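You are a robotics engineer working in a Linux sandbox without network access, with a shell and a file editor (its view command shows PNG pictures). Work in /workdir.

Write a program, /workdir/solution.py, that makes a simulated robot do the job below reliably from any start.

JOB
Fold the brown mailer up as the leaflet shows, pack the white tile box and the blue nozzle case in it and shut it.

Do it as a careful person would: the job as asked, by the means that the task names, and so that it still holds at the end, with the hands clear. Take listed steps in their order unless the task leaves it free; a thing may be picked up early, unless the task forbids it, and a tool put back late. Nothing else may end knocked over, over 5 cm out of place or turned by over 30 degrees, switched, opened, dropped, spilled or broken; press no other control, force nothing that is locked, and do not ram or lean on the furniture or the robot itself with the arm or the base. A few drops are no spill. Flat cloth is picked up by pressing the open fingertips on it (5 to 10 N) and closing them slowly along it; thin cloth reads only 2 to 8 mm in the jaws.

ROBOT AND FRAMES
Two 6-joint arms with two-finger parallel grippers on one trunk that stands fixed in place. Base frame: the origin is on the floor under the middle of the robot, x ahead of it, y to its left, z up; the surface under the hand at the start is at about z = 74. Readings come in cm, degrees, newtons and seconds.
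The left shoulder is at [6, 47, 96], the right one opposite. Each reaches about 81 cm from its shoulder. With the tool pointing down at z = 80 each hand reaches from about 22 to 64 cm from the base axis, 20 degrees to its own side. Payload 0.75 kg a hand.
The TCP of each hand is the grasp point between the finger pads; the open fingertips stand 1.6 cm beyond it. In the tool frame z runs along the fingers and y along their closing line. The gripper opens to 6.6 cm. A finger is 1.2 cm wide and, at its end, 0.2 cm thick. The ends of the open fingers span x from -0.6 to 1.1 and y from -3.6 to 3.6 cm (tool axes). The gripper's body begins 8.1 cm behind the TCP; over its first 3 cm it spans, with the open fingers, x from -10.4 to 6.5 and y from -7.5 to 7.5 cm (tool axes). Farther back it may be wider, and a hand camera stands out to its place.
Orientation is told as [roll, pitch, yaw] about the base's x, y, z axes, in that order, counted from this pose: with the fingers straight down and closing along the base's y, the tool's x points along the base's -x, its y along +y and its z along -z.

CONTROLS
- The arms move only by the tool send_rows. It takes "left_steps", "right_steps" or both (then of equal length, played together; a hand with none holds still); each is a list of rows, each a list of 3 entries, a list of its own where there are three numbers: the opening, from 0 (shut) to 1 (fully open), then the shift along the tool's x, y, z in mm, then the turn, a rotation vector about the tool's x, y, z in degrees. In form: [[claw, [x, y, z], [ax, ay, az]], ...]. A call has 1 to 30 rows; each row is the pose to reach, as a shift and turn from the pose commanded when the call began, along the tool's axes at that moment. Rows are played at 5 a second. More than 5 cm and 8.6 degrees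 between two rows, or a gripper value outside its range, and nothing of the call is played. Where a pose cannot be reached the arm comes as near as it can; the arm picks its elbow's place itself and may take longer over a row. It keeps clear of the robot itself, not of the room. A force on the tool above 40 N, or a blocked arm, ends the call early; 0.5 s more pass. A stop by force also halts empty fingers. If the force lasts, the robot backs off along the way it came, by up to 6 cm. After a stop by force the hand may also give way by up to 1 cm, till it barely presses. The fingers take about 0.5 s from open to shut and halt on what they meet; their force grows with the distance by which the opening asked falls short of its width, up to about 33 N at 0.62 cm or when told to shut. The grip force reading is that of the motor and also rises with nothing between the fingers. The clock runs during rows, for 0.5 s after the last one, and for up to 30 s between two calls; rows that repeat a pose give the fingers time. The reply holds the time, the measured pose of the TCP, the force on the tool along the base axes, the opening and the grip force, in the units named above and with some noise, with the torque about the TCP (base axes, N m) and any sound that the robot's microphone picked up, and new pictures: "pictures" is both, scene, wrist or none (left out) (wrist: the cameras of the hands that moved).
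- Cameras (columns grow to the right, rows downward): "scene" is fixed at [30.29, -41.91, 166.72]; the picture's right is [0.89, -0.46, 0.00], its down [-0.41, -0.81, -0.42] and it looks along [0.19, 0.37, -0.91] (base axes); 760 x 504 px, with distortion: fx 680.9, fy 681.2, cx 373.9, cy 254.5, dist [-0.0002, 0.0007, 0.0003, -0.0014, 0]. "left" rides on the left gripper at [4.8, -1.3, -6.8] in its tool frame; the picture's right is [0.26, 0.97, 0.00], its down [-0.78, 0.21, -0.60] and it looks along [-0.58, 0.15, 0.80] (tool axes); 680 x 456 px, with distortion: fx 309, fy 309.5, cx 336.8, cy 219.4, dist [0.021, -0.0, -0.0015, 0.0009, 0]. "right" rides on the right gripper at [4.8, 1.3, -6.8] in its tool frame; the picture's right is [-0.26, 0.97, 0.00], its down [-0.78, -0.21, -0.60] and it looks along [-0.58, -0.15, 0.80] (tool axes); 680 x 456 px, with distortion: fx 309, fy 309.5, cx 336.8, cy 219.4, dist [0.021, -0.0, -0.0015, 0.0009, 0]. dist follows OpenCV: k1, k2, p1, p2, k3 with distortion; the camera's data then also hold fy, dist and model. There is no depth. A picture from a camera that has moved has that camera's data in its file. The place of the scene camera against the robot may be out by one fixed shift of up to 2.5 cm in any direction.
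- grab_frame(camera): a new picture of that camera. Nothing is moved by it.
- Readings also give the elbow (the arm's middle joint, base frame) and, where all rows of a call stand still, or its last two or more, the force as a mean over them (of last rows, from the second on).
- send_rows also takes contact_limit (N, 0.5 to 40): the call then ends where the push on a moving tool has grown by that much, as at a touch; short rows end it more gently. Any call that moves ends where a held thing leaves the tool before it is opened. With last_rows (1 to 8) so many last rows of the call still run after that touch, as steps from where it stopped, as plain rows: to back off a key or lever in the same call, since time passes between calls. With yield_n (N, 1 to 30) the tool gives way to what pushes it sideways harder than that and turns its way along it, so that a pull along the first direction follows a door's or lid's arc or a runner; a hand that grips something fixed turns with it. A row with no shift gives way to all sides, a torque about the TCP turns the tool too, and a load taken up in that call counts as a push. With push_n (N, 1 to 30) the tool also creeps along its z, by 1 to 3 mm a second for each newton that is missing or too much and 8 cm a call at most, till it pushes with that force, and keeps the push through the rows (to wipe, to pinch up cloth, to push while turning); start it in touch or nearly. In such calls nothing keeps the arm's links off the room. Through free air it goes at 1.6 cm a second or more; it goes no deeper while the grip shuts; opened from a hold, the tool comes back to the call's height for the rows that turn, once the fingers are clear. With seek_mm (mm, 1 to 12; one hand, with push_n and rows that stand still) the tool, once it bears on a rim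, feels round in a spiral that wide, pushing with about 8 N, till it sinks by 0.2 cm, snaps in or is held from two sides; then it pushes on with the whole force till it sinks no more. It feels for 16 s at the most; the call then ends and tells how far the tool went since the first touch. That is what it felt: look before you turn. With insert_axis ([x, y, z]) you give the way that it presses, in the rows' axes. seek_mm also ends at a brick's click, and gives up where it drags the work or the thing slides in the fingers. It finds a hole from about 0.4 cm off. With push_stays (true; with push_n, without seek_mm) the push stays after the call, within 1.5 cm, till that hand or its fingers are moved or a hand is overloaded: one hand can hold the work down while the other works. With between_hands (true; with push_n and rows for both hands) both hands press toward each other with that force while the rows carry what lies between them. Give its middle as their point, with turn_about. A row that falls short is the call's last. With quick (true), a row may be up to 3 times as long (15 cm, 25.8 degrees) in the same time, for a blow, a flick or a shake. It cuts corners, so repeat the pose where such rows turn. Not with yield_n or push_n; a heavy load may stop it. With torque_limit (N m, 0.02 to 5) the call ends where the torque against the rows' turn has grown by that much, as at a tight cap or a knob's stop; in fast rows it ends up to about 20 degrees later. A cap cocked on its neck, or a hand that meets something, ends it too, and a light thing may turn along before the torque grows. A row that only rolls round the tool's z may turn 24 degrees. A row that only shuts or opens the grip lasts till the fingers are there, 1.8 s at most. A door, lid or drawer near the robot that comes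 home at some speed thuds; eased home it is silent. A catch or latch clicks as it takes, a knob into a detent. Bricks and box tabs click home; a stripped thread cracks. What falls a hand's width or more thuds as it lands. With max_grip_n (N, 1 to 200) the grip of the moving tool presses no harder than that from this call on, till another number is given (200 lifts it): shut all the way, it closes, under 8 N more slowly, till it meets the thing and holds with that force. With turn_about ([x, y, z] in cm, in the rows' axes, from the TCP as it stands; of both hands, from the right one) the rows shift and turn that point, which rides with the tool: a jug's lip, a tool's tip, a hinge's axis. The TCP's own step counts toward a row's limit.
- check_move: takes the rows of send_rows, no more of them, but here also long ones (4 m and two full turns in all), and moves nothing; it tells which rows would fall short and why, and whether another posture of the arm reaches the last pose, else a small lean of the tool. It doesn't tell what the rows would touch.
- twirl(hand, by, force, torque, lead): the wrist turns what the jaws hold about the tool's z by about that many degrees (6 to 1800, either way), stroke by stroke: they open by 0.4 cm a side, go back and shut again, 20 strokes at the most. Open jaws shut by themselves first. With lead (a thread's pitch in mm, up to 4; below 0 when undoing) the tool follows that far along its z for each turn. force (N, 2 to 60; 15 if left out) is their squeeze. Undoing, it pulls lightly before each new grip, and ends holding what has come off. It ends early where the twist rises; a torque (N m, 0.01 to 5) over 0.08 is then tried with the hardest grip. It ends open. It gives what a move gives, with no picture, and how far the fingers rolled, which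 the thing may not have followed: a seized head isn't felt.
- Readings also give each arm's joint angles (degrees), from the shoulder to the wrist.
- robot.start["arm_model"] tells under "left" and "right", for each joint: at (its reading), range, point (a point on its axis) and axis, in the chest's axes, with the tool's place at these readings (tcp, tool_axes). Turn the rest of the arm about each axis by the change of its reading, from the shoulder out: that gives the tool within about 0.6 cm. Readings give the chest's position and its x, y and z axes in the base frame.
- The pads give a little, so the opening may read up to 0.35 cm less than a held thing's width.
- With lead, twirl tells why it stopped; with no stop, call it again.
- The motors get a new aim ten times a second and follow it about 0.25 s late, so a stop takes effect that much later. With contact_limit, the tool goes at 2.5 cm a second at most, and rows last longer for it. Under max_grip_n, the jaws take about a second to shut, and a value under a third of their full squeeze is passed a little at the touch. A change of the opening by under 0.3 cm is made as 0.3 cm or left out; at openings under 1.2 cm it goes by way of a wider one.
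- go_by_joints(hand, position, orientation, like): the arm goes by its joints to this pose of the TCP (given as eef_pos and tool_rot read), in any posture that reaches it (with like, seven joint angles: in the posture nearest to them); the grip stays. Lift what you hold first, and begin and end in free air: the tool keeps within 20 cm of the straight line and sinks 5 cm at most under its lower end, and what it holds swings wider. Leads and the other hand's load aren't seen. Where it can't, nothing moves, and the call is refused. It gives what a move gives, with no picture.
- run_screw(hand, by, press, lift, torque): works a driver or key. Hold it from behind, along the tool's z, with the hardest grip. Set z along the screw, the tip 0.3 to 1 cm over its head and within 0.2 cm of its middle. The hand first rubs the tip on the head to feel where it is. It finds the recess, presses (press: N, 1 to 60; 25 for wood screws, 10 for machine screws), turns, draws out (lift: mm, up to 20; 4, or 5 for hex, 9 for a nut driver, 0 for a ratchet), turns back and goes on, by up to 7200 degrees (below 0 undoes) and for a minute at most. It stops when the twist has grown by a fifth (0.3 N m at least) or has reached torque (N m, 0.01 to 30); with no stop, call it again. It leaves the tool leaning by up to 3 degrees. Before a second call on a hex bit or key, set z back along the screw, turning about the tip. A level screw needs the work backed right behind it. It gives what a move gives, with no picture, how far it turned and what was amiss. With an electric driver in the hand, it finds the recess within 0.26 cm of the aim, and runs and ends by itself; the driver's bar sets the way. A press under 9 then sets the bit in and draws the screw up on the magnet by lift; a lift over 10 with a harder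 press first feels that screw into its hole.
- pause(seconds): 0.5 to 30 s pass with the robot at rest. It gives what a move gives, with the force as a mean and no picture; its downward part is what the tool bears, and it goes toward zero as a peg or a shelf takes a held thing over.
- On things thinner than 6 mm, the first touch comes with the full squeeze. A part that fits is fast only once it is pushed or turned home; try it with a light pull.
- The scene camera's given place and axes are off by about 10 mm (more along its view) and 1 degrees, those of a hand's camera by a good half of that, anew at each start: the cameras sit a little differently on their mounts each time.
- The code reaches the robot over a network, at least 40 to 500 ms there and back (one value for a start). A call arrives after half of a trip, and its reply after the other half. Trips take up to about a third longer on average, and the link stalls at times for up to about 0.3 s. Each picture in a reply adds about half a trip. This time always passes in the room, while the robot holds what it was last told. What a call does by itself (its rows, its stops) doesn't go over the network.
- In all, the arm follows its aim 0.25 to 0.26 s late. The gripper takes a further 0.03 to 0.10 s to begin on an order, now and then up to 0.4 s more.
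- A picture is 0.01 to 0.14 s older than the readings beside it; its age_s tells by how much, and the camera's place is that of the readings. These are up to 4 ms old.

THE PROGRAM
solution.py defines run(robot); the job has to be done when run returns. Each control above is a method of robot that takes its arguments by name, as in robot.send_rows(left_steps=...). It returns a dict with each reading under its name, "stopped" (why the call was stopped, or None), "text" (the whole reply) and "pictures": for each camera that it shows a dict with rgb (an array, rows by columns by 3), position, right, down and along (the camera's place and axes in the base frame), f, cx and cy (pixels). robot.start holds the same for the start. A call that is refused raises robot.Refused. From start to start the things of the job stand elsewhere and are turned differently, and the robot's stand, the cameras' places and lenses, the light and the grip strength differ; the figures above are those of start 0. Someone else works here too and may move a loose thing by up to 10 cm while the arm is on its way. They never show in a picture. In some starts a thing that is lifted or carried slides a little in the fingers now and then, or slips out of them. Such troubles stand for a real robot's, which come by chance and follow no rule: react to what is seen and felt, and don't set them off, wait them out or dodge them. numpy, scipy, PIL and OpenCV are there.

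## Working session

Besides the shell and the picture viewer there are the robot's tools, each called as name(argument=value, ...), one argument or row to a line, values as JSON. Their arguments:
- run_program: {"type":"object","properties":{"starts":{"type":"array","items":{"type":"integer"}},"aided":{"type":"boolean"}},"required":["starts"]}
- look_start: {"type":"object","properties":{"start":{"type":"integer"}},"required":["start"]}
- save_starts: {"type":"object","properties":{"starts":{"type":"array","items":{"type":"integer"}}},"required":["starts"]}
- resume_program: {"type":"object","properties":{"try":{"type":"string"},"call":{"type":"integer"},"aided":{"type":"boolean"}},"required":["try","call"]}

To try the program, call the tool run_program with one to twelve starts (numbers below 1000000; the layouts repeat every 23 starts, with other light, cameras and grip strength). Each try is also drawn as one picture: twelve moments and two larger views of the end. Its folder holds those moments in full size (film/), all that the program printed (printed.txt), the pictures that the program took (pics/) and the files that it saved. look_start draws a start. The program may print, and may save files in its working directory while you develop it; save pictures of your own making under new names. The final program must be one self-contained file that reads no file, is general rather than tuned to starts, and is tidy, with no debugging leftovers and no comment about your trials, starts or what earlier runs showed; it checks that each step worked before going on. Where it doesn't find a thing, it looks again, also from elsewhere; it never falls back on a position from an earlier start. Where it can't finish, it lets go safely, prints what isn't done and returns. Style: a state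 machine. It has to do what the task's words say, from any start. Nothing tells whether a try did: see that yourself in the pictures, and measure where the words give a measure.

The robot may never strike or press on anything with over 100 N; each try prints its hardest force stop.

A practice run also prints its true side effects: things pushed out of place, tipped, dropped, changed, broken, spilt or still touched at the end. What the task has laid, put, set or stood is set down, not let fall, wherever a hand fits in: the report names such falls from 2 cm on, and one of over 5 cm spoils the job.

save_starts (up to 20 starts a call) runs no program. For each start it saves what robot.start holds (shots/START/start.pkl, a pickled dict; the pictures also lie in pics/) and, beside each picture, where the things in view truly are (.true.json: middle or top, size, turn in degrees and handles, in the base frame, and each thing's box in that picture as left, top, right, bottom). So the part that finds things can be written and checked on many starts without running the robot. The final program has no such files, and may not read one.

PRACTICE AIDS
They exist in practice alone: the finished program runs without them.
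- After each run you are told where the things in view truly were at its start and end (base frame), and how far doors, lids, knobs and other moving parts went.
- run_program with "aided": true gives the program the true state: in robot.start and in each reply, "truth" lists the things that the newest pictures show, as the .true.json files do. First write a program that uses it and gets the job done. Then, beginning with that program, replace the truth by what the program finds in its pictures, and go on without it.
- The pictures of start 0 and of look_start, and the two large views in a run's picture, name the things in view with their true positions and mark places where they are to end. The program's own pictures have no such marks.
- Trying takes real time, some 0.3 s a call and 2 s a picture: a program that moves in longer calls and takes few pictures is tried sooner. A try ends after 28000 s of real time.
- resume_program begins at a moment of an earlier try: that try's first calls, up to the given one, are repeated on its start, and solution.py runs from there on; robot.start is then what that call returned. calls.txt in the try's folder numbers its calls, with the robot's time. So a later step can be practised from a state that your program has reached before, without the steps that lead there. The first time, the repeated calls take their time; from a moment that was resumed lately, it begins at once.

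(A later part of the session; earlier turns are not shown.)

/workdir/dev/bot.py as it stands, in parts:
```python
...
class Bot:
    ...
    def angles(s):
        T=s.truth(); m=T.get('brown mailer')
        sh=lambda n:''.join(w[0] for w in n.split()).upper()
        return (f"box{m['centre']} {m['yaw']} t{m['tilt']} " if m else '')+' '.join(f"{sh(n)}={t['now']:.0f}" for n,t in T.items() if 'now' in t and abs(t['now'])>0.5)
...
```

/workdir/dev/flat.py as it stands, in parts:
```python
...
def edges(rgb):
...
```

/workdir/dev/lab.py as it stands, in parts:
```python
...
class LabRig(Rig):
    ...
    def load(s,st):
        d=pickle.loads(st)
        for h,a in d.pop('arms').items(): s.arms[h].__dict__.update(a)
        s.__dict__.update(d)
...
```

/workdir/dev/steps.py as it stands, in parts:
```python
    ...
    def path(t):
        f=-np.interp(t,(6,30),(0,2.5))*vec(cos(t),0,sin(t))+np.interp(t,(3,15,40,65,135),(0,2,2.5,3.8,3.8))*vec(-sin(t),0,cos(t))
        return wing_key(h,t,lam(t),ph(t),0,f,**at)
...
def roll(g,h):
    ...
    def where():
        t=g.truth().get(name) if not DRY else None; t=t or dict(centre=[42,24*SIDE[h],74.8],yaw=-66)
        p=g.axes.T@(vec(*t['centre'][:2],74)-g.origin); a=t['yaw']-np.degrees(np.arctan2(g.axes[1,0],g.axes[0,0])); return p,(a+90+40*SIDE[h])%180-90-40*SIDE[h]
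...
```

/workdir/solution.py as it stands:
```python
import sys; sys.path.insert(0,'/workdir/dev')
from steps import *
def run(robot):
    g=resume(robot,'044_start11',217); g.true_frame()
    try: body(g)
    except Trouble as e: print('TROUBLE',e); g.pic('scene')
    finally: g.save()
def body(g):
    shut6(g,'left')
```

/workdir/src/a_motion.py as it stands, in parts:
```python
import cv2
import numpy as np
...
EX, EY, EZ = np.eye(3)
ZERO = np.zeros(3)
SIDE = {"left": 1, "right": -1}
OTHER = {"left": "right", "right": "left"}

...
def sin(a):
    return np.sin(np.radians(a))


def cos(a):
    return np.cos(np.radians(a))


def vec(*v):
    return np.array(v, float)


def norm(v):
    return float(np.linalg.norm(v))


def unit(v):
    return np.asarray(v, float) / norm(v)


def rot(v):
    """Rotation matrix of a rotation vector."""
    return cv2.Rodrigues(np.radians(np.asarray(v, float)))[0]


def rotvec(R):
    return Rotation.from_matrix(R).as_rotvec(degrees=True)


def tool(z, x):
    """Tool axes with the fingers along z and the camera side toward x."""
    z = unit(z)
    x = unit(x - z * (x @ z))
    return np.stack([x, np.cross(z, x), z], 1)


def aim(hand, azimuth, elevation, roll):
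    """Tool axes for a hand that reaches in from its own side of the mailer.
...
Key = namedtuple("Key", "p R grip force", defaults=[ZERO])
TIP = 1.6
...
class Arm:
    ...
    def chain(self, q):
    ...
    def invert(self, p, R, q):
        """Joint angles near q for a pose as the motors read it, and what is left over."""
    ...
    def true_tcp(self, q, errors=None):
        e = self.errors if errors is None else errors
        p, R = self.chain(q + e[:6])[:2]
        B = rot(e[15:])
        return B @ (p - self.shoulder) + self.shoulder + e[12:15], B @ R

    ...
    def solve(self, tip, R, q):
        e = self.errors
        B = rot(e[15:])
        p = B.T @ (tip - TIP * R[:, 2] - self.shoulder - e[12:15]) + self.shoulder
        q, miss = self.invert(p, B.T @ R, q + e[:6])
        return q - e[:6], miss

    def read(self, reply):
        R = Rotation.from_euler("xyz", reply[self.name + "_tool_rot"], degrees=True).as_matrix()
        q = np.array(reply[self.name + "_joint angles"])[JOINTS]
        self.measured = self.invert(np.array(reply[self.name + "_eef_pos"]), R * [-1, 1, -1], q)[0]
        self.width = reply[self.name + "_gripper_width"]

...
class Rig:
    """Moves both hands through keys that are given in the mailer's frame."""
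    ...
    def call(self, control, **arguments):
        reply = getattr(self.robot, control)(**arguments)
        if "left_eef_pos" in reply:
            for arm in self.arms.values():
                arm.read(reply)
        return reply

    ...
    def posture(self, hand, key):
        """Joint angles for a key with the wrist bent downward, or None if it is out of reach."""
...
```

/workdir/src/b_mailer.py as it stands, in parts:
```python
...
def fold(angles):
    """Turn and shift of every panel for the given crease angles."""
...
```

View /tmp/a.png

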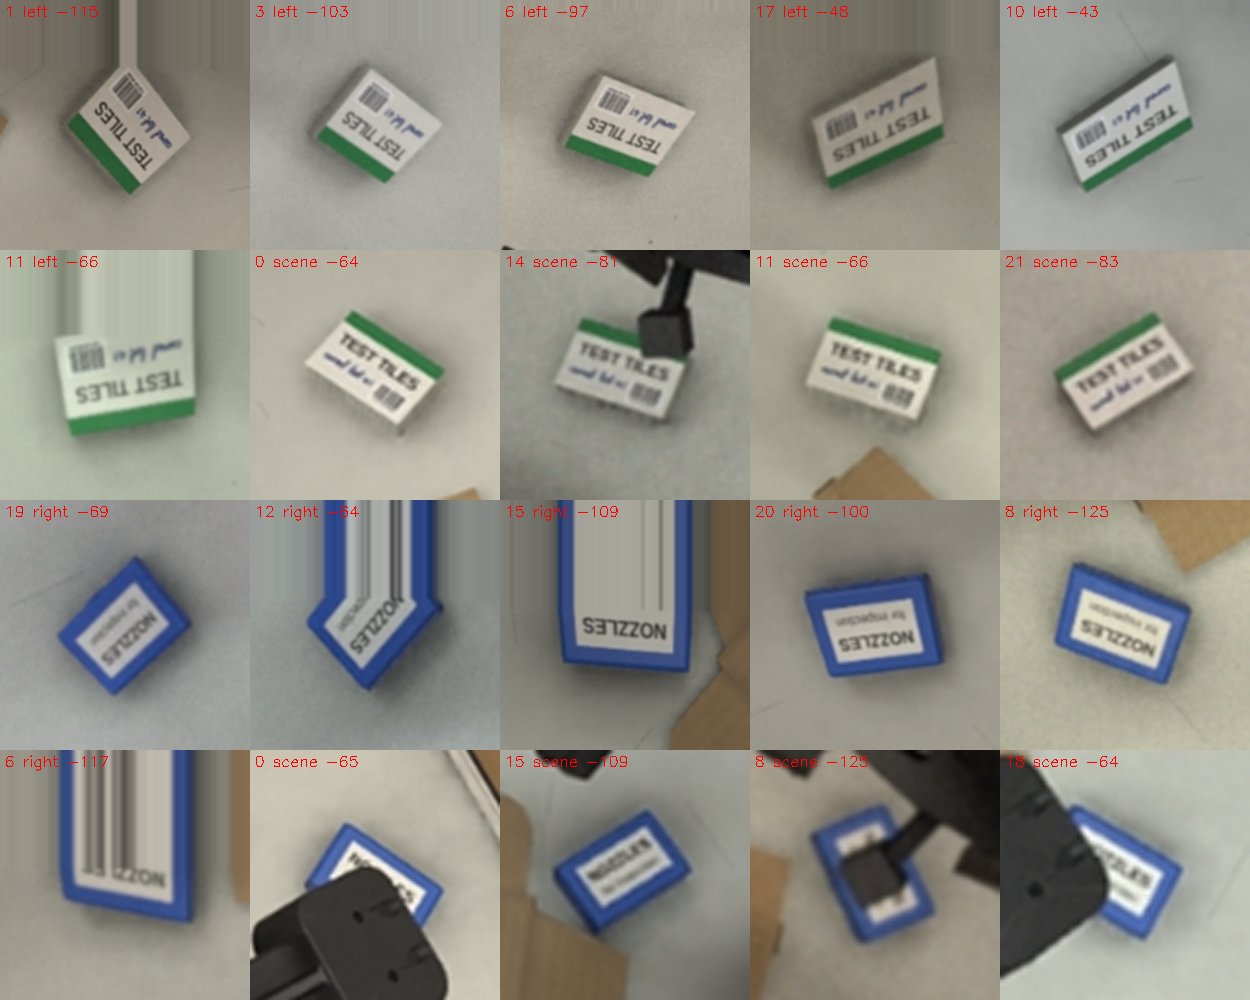

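```bash
cd /workdir; cp -r src dev/src_v1; cat > src/c_vision.py <<'E'


# ------------------------------------------------------------------ vision

CARD_WARMTH = .125


def disc(radius):
    return cv2.getStructuringElement(cv2.MORPH_ELLIPSE, (2 * int(radius) + 1,) * 2)


def grid(middle, reach, step, height):
    """Points of a level square, rows along x and columns along y."""
    span = np.arange(-round(reach / step), round(reach / step) + 1) * step
    x, y = np.meshgrid(middle[0] + span, middle[1] + span, indexing="ij")
    return np.stack([x, y, np.full_like(x, height)], -1)


class View:
    """A picture freed of distortion, sorted into card, table and neither, with its camera's pose."""

    def __init__(self, picture, position, axes, play):
        self.position, self.axes, self.play = position, axes, play
        self.focal, self.middle = vec(picture["f"], picture["fy"]), vec(picture["cx"], picture["cy"])
        lens = np.vstack([np.c_[np.diag(self.focal), self.middle], EZ])
        rgb = cv2.undistort(picture["rgb"], lens, np.array(picture["dist"], float))
        red, green, blue = cv2.split(cv2.GaussianBlur(rgb.astype(np.float32), (0, 0), .8))
        total = red + green + blue + 20
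        warmth, greenness = (red - blue) / total, (2 * green - red - blue) / total
        counts = np.histogram(warmth[total > 270], 50, (-.05, -.05 + 2 * CARD_WARMTH))[0]
        cast = -.05 + CARD_WARMTH * (np.argmax(np.convolve(counts[:25] + counts[25:], [1, 2, 1], "same")) + .5) / 25
        self.brown = (warmth - np.float32(cast)) / np.float32(CARD_WARMTH)
        neutral = (np.abs(self.brown) < .3) & (total > 270)
        lit = neutral | (np.abs(self.brown - 1) < .3)
        self.light = total / np.float32(np.percentile((total * (1 + .35 * self.brown))[lit], 85) if lit.any() else 500)
        self.green = greenness - np.float32(np.median(greenness[lit]) if lit.any() else 0)
        self.card = (self.brown > .5) & (self.light > .25)
        self.table = (np.abs(self.brown) < .3) & (self.light > .55)
        self.votes = self.card.astype(np.float32) - self.table
        self.edges, self.normals = self.trace()

    def trace(self):
        """Points on the border between card and table, and the border's outward normals."""
        card = cv2.morphologyEx(self.card.astype(np.uint8), cv2.MORPH_OPEN, disc(1))
        beside_table = cv2.dilate(cv2.erode(self.table.astype(np.uint8), disc(1)), disc(4))
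        rows, columns = np.nonzero((card > cv2.erode(card, disc(1))) & (beside_table > 0))
        smooth = cv2.GaussianBlur(self.brown, (0, 0), 1.2)
        slope = np.stack([cv2.Sobel(smooth, cv2.CV_32F, *order)[rows, columns] for order in ((1, 0), (0, 1))], 1)
        normals = -slope / (np.linalg.norm(slope, axis=1, keepdims=True) + 1e-9)
        points, across = np.c_[columns, rows], np.linspace(-2.5, 3.5, 13)
        if len(points):
            profile = self.sample(self.brown, points[:, None] + normals[:, None] * across[:, None])
            share = np.clip(profile / np.maximum(profile[:, :1], .6), 0, 1)
            points = points + normals * (across[0] + .5 * share.sum(1, keepdims=True) - .25)
        return points[::2], normals[::2]

    def moved(self, change):
        other = copy.copy(self)
        other.position, other.axes = self.position + change[:3], rot(change[3:]) @ self.axes
        return other

    def project(self, points):
        """Pixels and depths of points; what lies behind the camera falls outside the picture."""
        seen = (points - self.position) @ self.axes
        depth = seen[..., 2:]
        return np.where(depth > 1, seen[..., :2] / np.maximum(depth, 1) * self.focal + self.middle, -9), depth[..., 0]

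    @staticmethod
    def sample(image, pixels):
        return cv2.remap(image.astype(np.float32), pixels.astype(np.float32), None, cv2.INTER_LINEAR)

    def at(self, image, points):
        return self.sample(image, self.project(points)[0])

    def scale(self, point):
        """Pixels to the centimetre at a point."""
        return self.focal[0] / max(norm(point - self.position), 15)

    def silhouette(self, polygons):
        mask = np.zeros(self.card.shape, np.uint8)
        for polygon in polygons:
            seen = (polygon - self.position) @ self.axes
            if seen[:, 2].min() < 1:
                kept = []
                for a, b in zip(seen, np.roll(seen, -1, 0)):
                    if a[2] >= 1:
                        kept.append(a)
                    if (a[2] >= 1) != (b[2] >= 1):
                        kept.append(a + (b - a) * (1 - a[2]) / (b[2] - a[2]))
                seen = np.reshape(kept, (-1, 3))
            if len(seen):
                pixels = seen[:, :2] / seen[:, 2:] * self.focal + self.middle
                cv2.fillPoly(mask, [np.round(8 * pixels).astype(np.int32)], 1, shift=3)
        return mask


def sample_outlines():
    """Evenly spaced points on every panel's outline: panel number, point, direction and outward normal."""
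    samples = []
    for number, corners in enumerate(CORNERS):
        following = np.roll(corners, -1, 0)
        winding = np.sign(np.cross(corners, following)[:, 2].sum())
        for a, b in zip(corners, following):
            count = round(norm(b - a) / .3)
            samples += [(number, a + (b - a) * (i + .5) / count, unit(b - a), winding * np.cross(unit(b - a), EZ))
                        for i in range(count)]
    return [np.array(column) for column in zip(*samples)]


def lineage(name):
    return [name] + lineage(PANELS[name].parent) if name else []


CREASES = list(PANELS)[1:]
CORNERS = [np.array([(x, y, CARD / 2) for x, y in panel.outline]) for panel in PANELS.values()]
OWNER, POINTS, ALONG, OUTWARD = sample_outlines()
MOVED_BY = np.array([[crease in lineage(name) for crease in CREASES] for name in PANELS])


class Mailer:
    """What is known of the mailer: its pose, its crease angles and how uncertain each angle is."""

    def __init__(self, origin, yaw):
        self.origin, self.axes = origin, rot(yaw * EZ)
        self.angles = dict.fromkeys(CREASES, 0.0)
        self.doubt = dict.fromkeys(CREASES, .01)

    def __getitem__(self, crease):
        return self.angles[crease]

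    @property
    def yaw(self):
        return float(np.degrees(np.arctan2(self.axes[1, 0], self.axes[0, 0])))

    def expect(self, crease, angle, doubt):
        self.angles[crease], self.doubt[crease] = angle, doubt

    def changed(self, change):
        """A copy that is shifted, turned and folded by this much."""
        other = copy.copy(self)
        other.origin, other.axes = self.origin + change[:3], rot(change[3:6]) @ self.axes
        other.angles = {crease: self[crease] + more for crease, more in zip(CREASES, change[6:])}
        return other

    def poses(self):
        return [(self.axes @ R, self.axes @ t + self.origin) for R, t in fold(self.angles).values()]

    def polygons(self):
        return [corners @ R.T + t for corners, (R, t) in zip(CORNERS, self.poses())]

    def cover(self, views):
        """Square centimetres of card less those of table that the model covers in the pictures."""
        polygons = self.polygons()
        return sum(view.votes[view.silhouette(polygons) > 0].sum() / view.scale(self.origin) ** 2 for view in views)

    def misfit(self, view):
        """Square centimetres of table well inside the model's outline and of card well outside it."""
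        mask, scale = view.silhouette(self.polygons()), view.scale(self.origin)
        inside = cv2.distanceTransform(mask, cv2.DIST_L2, 3) / scale
        outside = cv2.distanceTransform(1 - mask, cv2.DIST_L2, 3) / scale
        pieces = cv2.connectedComponents(cv2.erode(view.card.astype(np.uint8), disc(1)))[1]
        joined = np.isin(pieces, pieces[(mask > 0) & (pieces > 0)])
        return (np.sum(view.table & (inside > .5)) + np.sum(joined & (outside > .6) & (outside < 6))) / scale ** 2

    def search(self, view, reach, turn):
        """Slide and turn the outline over a picture to where it fits best. Tells the share of it that is seen."""
        step, size = .5, 30
        ground = grid(self.origin, reach + size, step, self.origin[2])
        votes = view.at(view.votes, ground)
        fits = []
        for angle in np.arange(-turn, turn + 1, 3):
            shape = np.zeros((2 * round(size / step) + 1,) * 2, np.uint8)
            for polygon in self.changed(np.r_[ZERO, angle * EZ, np.zeros(len(CREASES))]).polygons():
                rays = polygon - view.position
                shadow = view.position + rays * (self.origin[2] - view.position[2]) / rays[:, 2:] - self.origin
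                cv2.fillPoly(shape, [np.round(8 * (shadow[:, 1::-1] + size) / step).astype(np.int32)], 1, shift=3)
            scores = cv2.matchTemplate(votes, 2 * shape.astype(np.float32) - cv2.dilate(shape, disc(4)), cv2.TM_CCORR)
            place = np.unravel_index(scores.argmax(), scores.shape)
            fits.append((scores[place] / (2 * shape.sum()), angle, *(np.array(place) * step - reach)))
        share, angle, x, y = max(fits)
        self.origin, self.axes = self.origin + vec(x, y, 0), rot(angle * EZ) @ self.axes
        return share

    def scan(self, views):
        """Try each uncertain crease over its likely range and keep the angle that explains the pictures best."""
        change = np.zeros(6 + len(CREASES))
        loose = [(6 + i, self.doubt[crease]) for i, crease in enumerate(CREASES) if self.doubt[crease] > 9]
        for index, doubt in loose * 2:
            def merit(more):
                change[index] = more
                return self.changed(change).cover(views) - (more / doubt) ** 2
            change[index] = max(np.linspace(-3, 3, 19) * doubt, key=merit)
        return change

    def residuals(self, view, gate):
        """How far the border in a picture lies from the model's outline, with slopes and weights."""
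        poses = self.poses()
        R, t = (np.array(part)[OWNER] for part in zip(*poses))
        points, along, outward = (np.einsum("nij,nj->ni", R, v) for v in (POINTS, ALONG, OUTWARD))
        points += t
        normals = np.cross(points - view.position, along)
        normals *= np.sign(np.sum(normals * outward, 1, keepdims=True)) / np.linalg.norm(normals, axis=1, keepdims=True)
        points += R[:, :, 2] * np.sign(np.sum(normals * R[:, :, 2], 1, keepdims=True)) * CARD / 2
        pixels, depth = view.project(points)
        free = view.at(1 - view.silhouette(self.polygons()), (points + .35 * normals)[None])[0] > .9
        shown = np.flatnonzero(free & (depth > 3))
        if not len(shown) or not len(view.edges):
            return np.zeros(0), np.zeros((0, 12 + len(CREASES))), np.zeros(0)
        flat = (normals[shown] @ view.axes)[:, :2]
        flat /= np.linalg.norm(flat, axis=1, keepdims=True) + 1e-9
        reach = (gate + .15) * view.scale(self.origin) + 1
        distance, nearest = cKDTree(np.c_[pixels[shown], flat * reach]).query(np.c_[view.edges, view.normals * reach])
        matched, i = distance < reach, shown[nearest[distance < reach]]
        P, n, size = points[i], normals[i], depth[i] / view.focal[0]
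        rays = np.c_[(view.edges[matched] - view.middle) / view.focal, np.ones(len(i))] @ view.axes.T * depth[i, None]
        miss = np.sum(n * (P - view.position - rays), 1)
        creases = [np.cross(P - Q @ (panel.hinge + EZ * CARD / 2) - s, n) @ (Q @ np.cross(panel.out, EZ))
                   for panel, (Q, s) in list(zip(PANELS.values(), poses))[1:]]
        slopes = np.c_[n, np.radians(np.cross(P - self.origin, n)), np.radians(creases).T * MOVED_BY[OWNER[i]],
                       -n, -np.radians(np.cross(rays, n))]
        noise = np.maximum(.04 + .3 * size, gate / 6)
        return miss, slopes, size / noise ** 2 / (1 + (3 * miss / gate) ** 2)

    def adjust(self, views, pose_doubt, start=None):
        """Fit pose, creases and cameras to the borders in the pictures. Gives their changes and the information."""
        own = 6 + len(CREASES)
        prior = np.concatenate([pose_doubt, list(self.doubt.values())] + [view.play for view in views]) ** -2.0
        change = np.zeros(len(prior))
        if start is not None:
            change[:own] = start
        for gate in (3, 2.2, 1.6, 1.2, .9, .7, .5, .4, .3, .3, .3):
            information, pull = np.diag(prior), -prior * change
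            for k, view in enumerate(views):
                used = np.r_[:own, own + 6 * k:own + 6 * k + 6]
                miss, slopes, weights = self.changed(change).residuals(view.moved(change[used[own:]]), gate)
                information[np.ix_(used, used)] += slopes.T * weights @ slopes
                pull[used] -= slopes.T * weights @ miss
            change += np.linalg.solve(information, pull)
        return change, information

    def observe(self, views, shift, turn):
        """The mailer as the pictures show it, if it has moved by about this shift and turn."""
        pose_doubt = vec(shift, shift, .03, .5, .5, turn)
        start = self.scan(views)
        if start.any():
            moved = self.adjust(views, pose_doubt, start)[0]
            start = np.r_[moved[:6], self.changed(np.r_[moved[:6], 0 * start[6:]]).scan(views)[6:]]
        change, information = self.adjust(views, pose_doubt, start)
        seen = self.changed(change)
        seen.doubt = dict(zip(CREASES, np.sqrt(np.diag(np.linalg.inv(information)))[6:]))
        seen.origin[2], seen.axes = self.origin[2], rot(seen.yaw * EZ)
        return seen
E
sed -i 's/^import cv2$/import copy\nimport cv2/' src/a_motion.py
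cat > /tmp/t1.py <<'E'
import sys; sys.path.insert(0,'/workdir/dev')
from lab import *
import json,time
print=builtins.print
def camR(c): return Rotation.from_matrix(np.stack([c['right'],c['down'],c['along']],1)).as_matrix()
for i in range(23):
    st=pickle.load(open(f'/workdir/shots/{i}/start.pkl','rb')); c=st['pictures']['scene']
    T=json.load(open(f'/workdir/shots/{i}/pics/000_scene.true.json')); T=T if isinstance(T,list) else T['things']; t=[t for t in T if t['name']=='brown mailer'][0]
    t0=time.time(); v=View(c,np.array(c['position']),camR(c),vec(1,1,1.5,1,1,1)); t1=time.time()
    m=Mailer(vec(36,0,74),0); s=m.search(v,40,180); t2=time.time()
    ch,I=m.adjust([v],np.full(6,1e-3)); t3=time.time()
    print(i,f'{s:.2f}',m.origin[:2]-t['centre'][:2],round(m.yaw-t['yaw']-90,1),ch[-6:],np.sqrt(np.diag(np.linalg.inv(I)))[-6:],f'{m.misfit(v.moved(ch[-6:])):.1f}',f'{t1-t0:.2f} {t2-t1:.2f} {t3-t2:.2f}')
E
python3 /tmp/t1.py
```

```text
0 0.55 [ 0.2 -1.4] 1.0 [-0.46 -0.69  0.62  0.19 -0.13  0.04] [0.5  0.48 0.24 0.29 0.3  0.08] 0.5 0.04 0.28 0.05
1 0.51 [-1.1 -2.4] 1.0 [-0.12  0.06 -1.37 -0.13  0.01  1.2 ] [0.69 0.79 0.18 0.45 0.4  0.1 ] 0.3 0.03 0.27 0.04
2 0.56 [ 1.9 -0.9] 1.0 [ 0.45 -0.05 -2.49 -0.06  0.15  0.37] [0.57 0.67 0.21 0.39 0.35 0.09] 0.0 0.02 0.28 0.04
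3 0.54 [ 3.1 -1.3] -1.0 [ 2.08 -0.3  -1.68  0.3   0.71 -0.6 ] [0.45 0.64 0.24 0.36 0.29 0.11] 0.2 0.02 0.28 0.04
4 0.57 [2.4 0.5] -1.0 [ 1.39 -0.38 -1.06  0.49  0.58 -0.4 ] [0.61 0.72 0.24 0.41 0.36 0.09] 0.0 0.02 0.28 0.04
5 0.58 [ 0.6 -0.5] 0.0 [ 0.28 -0.22 -0.37  0.16  0.05  0.67] [0.58 0.64 0.22 0.37 0.34 0.08] 0.2 0.02 0.28 0.05
6 0.58 [0.4 3.5] 1.0 [ 0.83  0.3  -1.79 -0.08  0.17  0.79] [0.67 0.76 0.27 0.43 0.39 0.1 ] 0.2 0.02 0.29 0.04
7 0.58 [0.3 0.4] 0.0 [ 0.03 -0.45  0.77  0.07  0.27 -0.07] [0.48 0.61 0.29 0.35 0.31 0.09] 0.4 0.02 0.34 0.05
8 0.58 [-0.1 -1.2] -2.0 [ 0.12 -0.16  0.4   0.19  0.02 -0.26] [0.57 0.7  0.18 0.41 0.34 0.08] 0.1 0.02 0.30 0.05
9 0.44 [0.  0.8] 1.0 [ 0.59  0.03 -0.62  0.21  0.15  0.32] [0.66 0.56 0.3  0.34 0.39 0.12] 0.0 0.02 0.28 0.05
10 0.59 [ 4.  -2.6] 2.0 [ 2.85 -1.57 -2.18  0.66  0.89  0.85] [0.44 0.56 0.31 0.31 0.28 0.11] 0.0 0.02 0.28 0.04
11 0.57 [ 1.  -0.6] 1.0 [ 0.63  0.07 -1.09  0.05  0.32  0.4 ] [0.53 0.64 0.26 0.39 0.32 0.08] 0.1 0.02 0.33 0.04
12 0.61 [-0.3  0.6] 0.0 [ 0.69  0.8  -1.18 -0.28  0.13 -0.5 ] [0.46 0.57 0.25 0.32 0.28 0.1 ] 0.0 0.02 0.28 0.05
13 0.43 [-1.1 -1.6] -2.0 [ 0.02  0.12 -2.74 -0.27 -0.2  -0.6 ] [0.61 0.75 0.24 0.43 0.36 0.13] 1.0 0.02 0.28 0.04
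14 0.46 [-0.1  1.7] -1.0 [ 0.71  0.57 -1.09  0.23  0.58 -1.38] [0.5  0.73 0.29 0.43 0.31 0.11] 0.5 0.02 0.29 0.04
15 0.56 [2.1 0.7] 0.0 [ 0.61 -0.1  -2.23 -0.05 -0.   -0.25] [0.71 0.67 0.28 0.34 0.36 0.1 ] 0.1 0.02 0.28 0.04
16 0.48 [-0.3 -0.5] 1.0 [-0.61 -0.24  0.19 -0.3  -0.11  1.17] [0.7  0.68 0.32 0.3  0.32 0.08] 0.0 0.02 0.28 0.04
17 0.52 [0.2 2.7] 1.0 [ 1.05 -0.22 -2.03 -0.04  0.24  0.65] [0.49 0.62 0.33 0.35 0.32 0.11] 0.2 0.02 0.28 0.04
18 0.55 [-0.7 -1.4] -1.0 [-0.11 -0.18 -0.66  0.09 -0.1   0.07] [0.54 0.66 0.27 0.42 0.33 0.1 ] 0.2 0.02 0.27 0.04
19 0.57 [1.9 0.3] 1.0 [ 0.49 -0.07 -0.57 -0.    0.31 -0.08] [0.6  0.71 0.22 0.4  0.35 0.1 ] 0.1 0.02 0.27 0.04
20 0.50 [-2.   0.1] -1.0 [-0.47  0.27 -0.27 -0.11 -0.08 -0.68] [0.58 0.68 0.29 0.41 0.35 0.1 ] 0.0 0.02 0.27 0.04
21 0.62 [-0.3  1. ] 0.0 [ 1.03  0.44 -0.82 -0.12  0.04 -0.98] [0.42 0.39 0.37 0.22 0.23 0.08] 0.0 0.02 0.27 0.04
22 0.62 [-0.9 -1.1] 0.0 [ 0.25 -0.57 -0.76  0.22  0.01 -0.75] [0.49 0.66 0.16 0.39 0.3  0.08] 0.2 0.02 0.27 0.04
```

```bash
cd /workdir; cat > src/d_cameras.py <<'E'


# ------------------------------------------------------------------ things

Thing = namedtuple("Thing", "name length width height")
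Place = namedtuple("Place", "p yaw")
TILES, NOZZLES = Thing("tile box", 7, 4.5, 1.7), Thing("nozzle case", 6, 4, 1.8)


def find_thing(thing, view, middle, reach, base):
    """Places within reach of a point where the thing is seen lying at this height, nearest first.

    The tile box is known by the green stripe beside its print, the nozzle case by its label in a blue frame."""
    step = .1 if reach > 15 else .05
    plane = grid(middle, reach + 4, step, base + thing.height)
    if thing is TILES:
        mark, size = view.at(view.green, plane) > .14, (7, .87)
    else:
        mark, size = view.at(view.brown, plane) < -1.1, (4.85, 2.85)
    outlines, nesting = cv2.findContours(mark.astype(np.uint8), cv2.RETR_CCOMP, cv2.CHAIN_APPROX_SIMPLE)
    places = []
    for i, outline in enumerate(outlines):
        a, b, c, d = plane[0, 0] * [1, 1, 0] + np.c_[cv2.boxPoints(cv2.minAreaRect(outline))[:, ::-1] * step, [0] * 4]
        long, short = sorted((b - a, c - b), key=norm, reverse=True)
        is_hole, filled = nesting[0, i, 3] >= 0, cv2.contourArea(outline) * step ** 2 > .6 * size[0] * size[1]
        if is_hole != (thing is NOZZLES) or not filled or max(abs(norm(long) - size[0]), abs(norm(short) - size[1])) > .6:
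            continue
        p, along = (a + c) / 2 + base * EZ, unit(long)
        if thing is TILES:
            across = np.cross(EZ, along)
            band = p + thing.height * EZ + np.linspace(-2.8, 2.8, 57)[:, None, None] * along
            ink = [np.abs(np.diff(view.at(view.light, band + np.linspace(.9, 3.3, 13)[:, None] * s * across), axis=0))
                   for s in (1, -1)]
            p = p + across * (thing.width - size[1]) / 2 * np.sign(np.median(ink[0]) - np.median(ink[1]))
        if norm((p - middle)[:2]) < reach:
            places.append(Place(p, heading(along)))
    return sorted(places, key=lambda place: norm(place.p - middle))


# ----------------------------------------------------------------- cameras

# A camera's pose as it follows from the flat blank, had that lain exactly where it was thought to lie.
Sighting = namedtuple("Sighting", "camera joints blank position axes weight")
ARM_DOUBT = np.r_[[1.5] * 3, [2.5] * 3, [.6] * 3, [.7] * 3, [.5] * 3, [.7] * 3]
SCENE_DOUBT = vec(1.3, 1.3, 1.8, 1, 1, 1)


def camera_pose(picture):
    axes = np.stack([picture[name] for name in ("right", "down", "along")], 1)
    return np.array(picture["position"], float), Rotation.from_matrix(axes).as_matrix()


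class Cameras:
    """Takes views, and calibrates cameras and arms against the flat blank."""

    def __init__(self, rig):
        pictures = rig.robot.start["pictures"]
        self.rig = rig
        self.scene, self.scene_errors = camera_pose(pictures["scene"]), np.zeros(6)
        self.mounts = {}
        for hand, arm in rig.arms.items():
            (p, R), (position, axes) = arm.chain(arm.measured)[:2], camera_pose(pictures[hand])
            self.mounts[hand] = R.T @ (position - p), R.T @ axes
        self.sightings, self.blanks = [], []

    def pose(self, camera, joints, errors=None):
        if camera == "scene":
            e = self.scene_errors if errors is None else errors
            return self.scene[0] + e[:3], rot(e[3:]) @ self.scene[1]
        arm, (shift, turn) = self.rig.arms[camera], self.mounts[camera]
        e = arm.errors if errors is None else errors
        p, R = arm.true_tcp(joints, e)
        return p + R @ (shift + e[6:9]), R @ rot(e[9:12]) @ turn

    def view(self, camera):
        picture = self.rig.call("grab_frame", camera=camera)["pictures"][camera]
        joints, play = None, vec(.02, .02, .02, .02, .02, .02)
        if camera != "scene":
            arm, (shift, turn), (position, axes) = self.rig.arms[camera], self.mounts[camera], camera_pose(picture)
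            joints = arm.invert(position - axes @ turn.T @ shift, axes @ turn.T, arm.measured)[0]
            play = vec(.1, .1, .1, .3, .3, .3) * (1 + norm(arm.force) / 4)
        view = View(picture, *self.pose(camera, joints), play)
        view.camera, view.joints = camera, joints
        return view

    def key(self, hand, R, target, distance):
        """The key from which a hand's camera sees a point just beyond the fingers."""
        shift, turn = self.mounts[hand]
        return Key(target - distance * R @ turn @ vec(0, -sin(10), cos(10)) + R @ (TIP * EZ - shift), R, 1)

    def start_series(self, mailer):
        """The sightings that follow are of the blank lying still about here."""
        self.blanks.append(vec(*mailer.origin[:2], mailer.yaw))

    def sight(self, view):
        """Note how a view shows the flat blank. Tells whether it does so well."""
        x, y, yaw = self.blanks[-1]
        blank = Mailer(vec(x, y, TABLE), yaw)
        share = blank.search(view, 7, 6)
        view.play = vec(3, 3, 3, 5, 5, 5)
        change, information = blank.adjust([view], np.full(6, 1e-3))
        view = view.moved(change[-6:])
        if share < .15 or blank.misfit(view) > 5:
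            return False
        floor = vec(.05, .05, .05, .15, .15, .15) * (.1 if view.camera == "scene" else 1)
        spread = np.linalg.inv(information)[-6:, -6:] + np.diag(floor ** 2)
        weight = np.linalg.cholesky(np.linalg.inv(spread)).T @ np.kron(np.eye(2), blank.axes)
        self.sightings.append(Sighting(view.camera, view.joints, len(self.blanks) - 1,
                                       blank.axes.T @ (view.position - blank.origin), blank.axes.T @ view.axes, weight))
        return True

    def calibrate(self):
        """Fit the errors of arms and cameras and the blank's poses to all sightings. Gives the blank as it lies."""
        parts = {"left": slice(0, 18), "right": slice(18, 36), "scene": slice(36, 42)}
        doubt = np.r_[ARM_DOUBT, ARM_DOUBT, SCENE_DOUBT]

        def misses(x):
            rows = []
            for s in self.sightings:
                (p, R), blank = self.pose(s.camera, s.joints, x[parts[s.camera]]), x[42:].reshape(-1, 3)[s.blank]
                back = rot(-blank[2] * EZ)
                miss = s.weight @ np.r_[back @ (p - vec(*blank[:2], TABLE)) - s.position, rotvec(back @ R @ s.axes.T)]
                rows.append(miss)
            return np.array(rows)

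        x = np.r_[self.rig.arms["left"].errors, self.rig.arms["right"].errors, self.scene_errors, np.ravel(self.blanks)]
        trust = np.ones((len(self.sightings), 1))
        for _ in range(3):
            x = least_squares(lambda x: np.r_[np.ravel(misses(x) * trust), x[:42] / doubt], x, max_nfev=3).x
            trust = (1 + np.mean(misses(x) ** 2, 1, keepdims=True) / 3) ** -.5
        self.misses = misses(x)
        for hand, arm in self.rig.arms.items():
            arm.errors = x[parts[hand]]
        self.scene_errors, self.blanks = x[parts["scene"]], list(x[42:].reshape(-1, 3))
        return Mailer(vec(*self.blanks[-1][:2], TABLE), self.blanks[-1][2])
E
python3 - <<'E'
import re
p='/workdir/src/a_motion.py'; s=open(p).read()
s=s.replace('''def rotvec(R):
    return Rotation.from_matrix(R).as_rotvec(degrees=True)
''','''def rotvec(R):
    return np.degrees(cv2.Rodrigues(R)[0][:, 0])


def heading(v):
    return float(np.degrees(np.arctan2(v[1], v[0])))


def wrap(angle, period=360):
    return (angle + period / 2) % period - period / 2
''').replace('ZERO = np.zeros(3)\n','ZERO = np.zeros(3)\nTABLE = 74\n')
open(p,'w').write(s)
p='/workdir/src/c_vision.py'; s=open(p).read()
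s=s.replace("float(np.degrees(np.arctan2(self.axes[1, 0], self.axes[0, 0])))","heading(self.axes[:, 0])")
open(p,'w').write(s)
import cv2,numpy as np
for a in(1e-7,1e-6,5e-6,1e-5,1e-4): print(a,cv2.Rodrigues(cv2.Rodrigues(np.array([a,0,0.]))[0])[0].ravel())
import pickle
L=pickle.load(open('/workdir/runs/004_start6/log.pkl','rb')); print(type(L),len(L)); l=L[1]; print(l.keys() if isinstance(l,dict) else type(l))
E
cat runs/004_start6/solution.py; cat dev/cal2.py | head -12; cat runs/004_start6/calls.txt | head -8
```

```text
1e-07 [0. 0. 0.]
1e-06 [0. 0. 0.]
5e-06 [0. 0. 0.]
1e-05 [0. 0. 0.]
0.0001 [9.99999997e-05 0.00000000e+00 0.00000000e+00]
<class 'list'> 32
dict_keys(['r', 'cmd'])
import sys; sys.path.insert(0,'/workdir/dev')
from bot import *
def run(robot):
    b=Bot(robot); c,M=b.box()
    rng=np.random.default_rng(1)
    ch={h:Chain(robot.start['arm_model'][h]) for h in('left','right')}
    park={'left':[30,38,102],'right':[30,-38,102]}
    b.move(left=[(park['left'],R0)],right=[(park['right'],R0)],pictures='scene')
    for h,sg in(('left',1),('right',-1)):
        q=np.array(b.last[h+'_joint angles'])[J]; n=0
        while n<14:
            yaw=rng.uniform(-130,50)*sg; tilt=rng.uniform(0,45); az=rng.uniform(-150,10)*sg
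            R=rv(tilt*np.array([np.sin(np.radians(az)),-np.cos(np.radians(az)),0]))@rpy2R([0,0,yaw])
            al=R@np.array([-.35,0,.93])
            if al[2]>-0.5: continue
            tgt=c+M@np.array([rng.uniform(0,5),rng.uniform(-5,5),0])
            cam=tgt-al*rng.uniform(20,27); p=cam-R@np.array([4.8,0,-6.8])
            if p[2]<80 or p[0]<26 : continue
            q2,e1,e2=ch[h].ik(p,R,q)
            if e1>.05 or e2>.1 or np.abs(q2-q).max()>100 or q2[2]<20 or q2[4]<15: continue
            q=q2; n+=1
            b.move(**{h:[(p,R,1.0)]},hold=2,pictures='wrist'); b.show(str(R2rpy(R)),[h]); print('     ',q,np.array(b.last[h+'_joint angles'])[J]-q)
        b.move(**{h:[(p+[0,0,8],R),(park[h],R0)]})
    b.save()
import sys,pickle; sys.path.insert(0,'dev')
from flat import *
np.set_printoptions(precision=2,suppress=True,linewidth=200)
out=pickle.load(open('/tmp/cal.pkl','rb'))
for run in sorted(set(o['run'] for o in out)):
 for h in('left','right'):
  O=[o for o in out if o['h']==h and o['run']==run and o['inf']['med']<.6 and o['inf']['n']>400]; ch=Chain(O[0]['am'][h])
  D=[]
  for o in O:
    q=np.array(o['r'][h+'_joint angles'])[J]; Rt=rpy2R(o['r'][h+'_tool_rot']); pt=np.array(o['r'][h+'_eef_pos']); c=o['c']
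    p0,R0_=ch.fk(q); pts,axs=ch.fk(q,True)[2:]
    com=pt-Rt[:,2]*11; g=np.array([np.cross(com-pts[i],[0,0,-1])@axs[i] for i in range(6)])
1 2.4 s send_rows
2 6.0 s send_rows
3 8.8 s send_rows
4 10.6 s send_rows
5 14.1 s send_rows
6 15.7 s send_rows
7 18.9 s send_rows
8 20.9 s send_rows
```

```bash
cd /workdir; python3 - <<'E'
p='/workdir/src/a_motion.py'; s=open(p).read()
s=s.replace('''    return np.degrees(cv2.Rodrigues(R)[0][:, 0])
''','''    return Rotation.from_matrix(R).as_rotvec(degrees=True)
''')
open(p,'w').write(s)
E
cat > /tmp/t2.py <<'E'
import sys; sys.path.insert(0,'/workdir/dev')
from lab import *
import json,time
print=builtins.print
C11=pickle.load(open('/workdir/dev/cal11.pkl','rb'))
for n in(6,11):
    st=pickle.load(open(f'/workdir/shots/{n}/start.pkl','rb')); L=pickle.load(open(f'/workdir/runs/004_start{n}/log.pkl','rb'))
    class R:
        start=st
        def grab_frame(s,camera): return s.r
    rb=R(); g=Rig(rb); C=Cameras(g); t0=time.time()
    rb.r=st; v=C.view('scene'); m=Mailer(vec(36,0,74),0); m.search(v,40,180); C.start_series(m); views=[]
    for l in L:
        rb.r=l['r']
        for c in l['r'].get('pictures',{}):
            v=C.view(c); ok=C.sight(v); views.append((c,l['r'])); print(c[0]+'-+'[ok],end=' ')
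    t1=time.time(); m=C.calibrate(); t=[t for t in L[0]['r']['truth'] if t['name']=='brown mailer'][0]
    print('\n',t1-t0,time.time()-t1,m.origin,m.yaw,t['centre'],t['yaw']+90); print(np.sqrt((C.misses**2).mean(1)))
    for h in SIDE: print(h,g.arms[h].errors,'\n    ',C11[h] if n==11 else '')
    print(C.scene_errors)
    if n==11:
        for h in SIDE:
            a=g.arms[h]; g.origin=vec(35.3,0,74)
            for k in(Key(vec(0,5*SIDE[h],4),aim(h,0,70,180),0),Key(vec(0,20*SIDE[h],1),aim(h,0,45,-90),0),Key(vec(10,8*SIDE[h],12),aim(h,0,5,-90),0)):
                q=g.posture(h,k); p,R=a.true_tcp(q); p2,R2=a.true_tcp(q,C11[h]); print(p-p2,rotvec(R@R2.T))
    for c,r in views:
        rb.r=r; v=C.view(c)
        for th,nm in((TILES,'white tile box'),(NOZZLES,'blue nozzle case')):
            tt=[t for t in L[0]['r']['truth']+st.get('truth',[]) if t['name']==nm]
            P=find_thing(th,v,vec(42,0,74),50,74)
            if P: print(c,th.name,[(p.p[:2]-(tt[0]['centre'][:2] if tt else 0),round(wrap(p.yaw-(tt[0]['yaw'] if tt else 0),180),1)) for p in P])
E
python3 /tmp/t2.py
```

```text
s+ r+ l+ s+ l+ l+ l+ l+ l+ l+ l+ l+ l+ l+ l+ l+ l+ l+ r+ r+ r+ r+ r+ r+ r+ r+ r+ r+ r+ r+ r+ r+ 
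 2.978076934814453 2.8072071075439453 [33.98 -5.78 74.  ] -15.515694725968077 [34.1, -6.0, 74.1] -16.0
[0.18 0.39 0.39 0.41 0.21 0.16 0.15 0.27 0.26 0.19 0.11 0.15 0.07 0.24 0.1  0.1  0.16 0.27 0.23 0.31 0.27 0.59 0.22 0.2  0.21 0.41 0.38 0.31 0.3  0.19 0.22 0.35]
left [-0.48  0.04 -0.03  1.11  1.07 -3.5   0.36  0.45 -0.42  0.12 -0.78  0.21  0.02  0.06  0.01 -0.12  0.04  0.1 ] 
     
right [ 0.48  0.07  0.3  -1.18 -0.98  3.9  -0.39 -0.07 -0.37  0.07 -0.4   0.3  -0.14  0.23  0.05  0.01 -0.04  0.11] 
     
[ 0.82 -1.99 -1.48 -0.55  0.53  0.24]
scene tile box [(array([-0.21,  0.26]), 0.3)]
scene nozzle case [(array([0.07, 0.14]), 0.4)]
left tile box [(array([-0.23,  0.22]), 0.2)]
scene tile box [(array([-0.21,  0.26]), 0.5)]
scene nozzle case [(array([0.07, 0.16]), -0.3)]
left tile box [(array([-0.26,  0.22]), 0.2)]
left tile box [(array([-0.28,  0.17]), 0.3)]
right tile box [(array([-0.31,  0.06]), -0.1)]
right nozzle case [(array([0.05, 0.25]), 0.4)]
s+ r+ l- s+ l- l+ l+ l+ l+ l+ l+ l+ l+ l+ l+ l+ l+ l+ r+ r+ r+ r+ r+ r+ r+ r+ r+ r+ r+ r+ r+ r+ 
 2.945303440093994 2.4065322875976562 [31.67  5.09 74.  ] -3.977131814330486 [32.0, 5.1, 74.1] -4.0
[0.29 0.35 0.27 0.17 0.36 0.33 0.41 0.19 0.3  0.18 0.12 0.16 0.32 0.15 0.28 0.31 0.39 0.32 0.35 0.41 0.23 0.16 0.36 0.38 0.22 0.32 0.23 0.32 0.29 0.17]
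left [ 1.04  0.11 -0.11 -3.53  0.2   2.08 -0.7   0.46  0.42  0.36 -0.11 -0.19 -0.11 -0.2  -0.19  0.15 -0.04 -0.23] 
     [ 0.93  0.01 -0.11 -3.55  0.17  2.04 -0.68  0.43  0.51  0.28 -0.11 -0.16  0.2  -0.26 -0.08  0.24  0.15 -0.23]
right [-0.18 -0.38  0.12  0.1   1.78  1.87  0.65 -0.42 -0.77  0.08  0.28  0.21  0.22  0.09  0.06 -0.02  0.44 -0.04] 
     [ 0.05  0.37 -0.1   0.03  1.43  2.07  0.62 -0.41 -0.4   0.15  0.29  0.17  0.76 -0.17  0.39  0.1   0.46  0.01]
[-0.69  0.71 -1.1   0.14  0.49 -0.57]
[-0.36  0.01 -0.03] [-0.01 -0.08 -0.05]
[-0.33 -0.01 -0.02] [-0.09 -0.05 -0.06]
[-0.37 -0.01  0.01] [-0.09 -0.05 -0.09]
[-0.39  0.08  0.13] [ 0.12 -0.12 -0.04]
[-0.36  0.19  0.13] [ 0.4  -0.52 -0.09]
[-0.37  0.07  0.29] [ 0.42 -0.67 -0.14]
scene tile box [(array([-0.23, -0.05]), -0.0)]
right nozzle case [(array([-0.34, -0.03]), -0.6)]
left tile box [(array([-0.24, -0.02]), -0.4)]
scene tile box [(array([-0.24, -0.03]), -0.0)]
scene nozzle case [(array([-0.37,  0.01]), -0.4)]
left tile box [(array([-0.21, -0.07]), -0.5)]
right nozzle case [(array([-0.37, -0.01]), -0.3)]
right tile box [(array([-0.18, -0.05]), -0.8)]
right tile box [(array([-0.22, -0.03]), -0.4)]
right tile box [(array([-0.18, -0.13]), -0.8)]
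right tile box [(array([-0.21, -0.1 ]), -0.4)]
right tile box [(array([-0.17, -0.17]), -0.8)]
```

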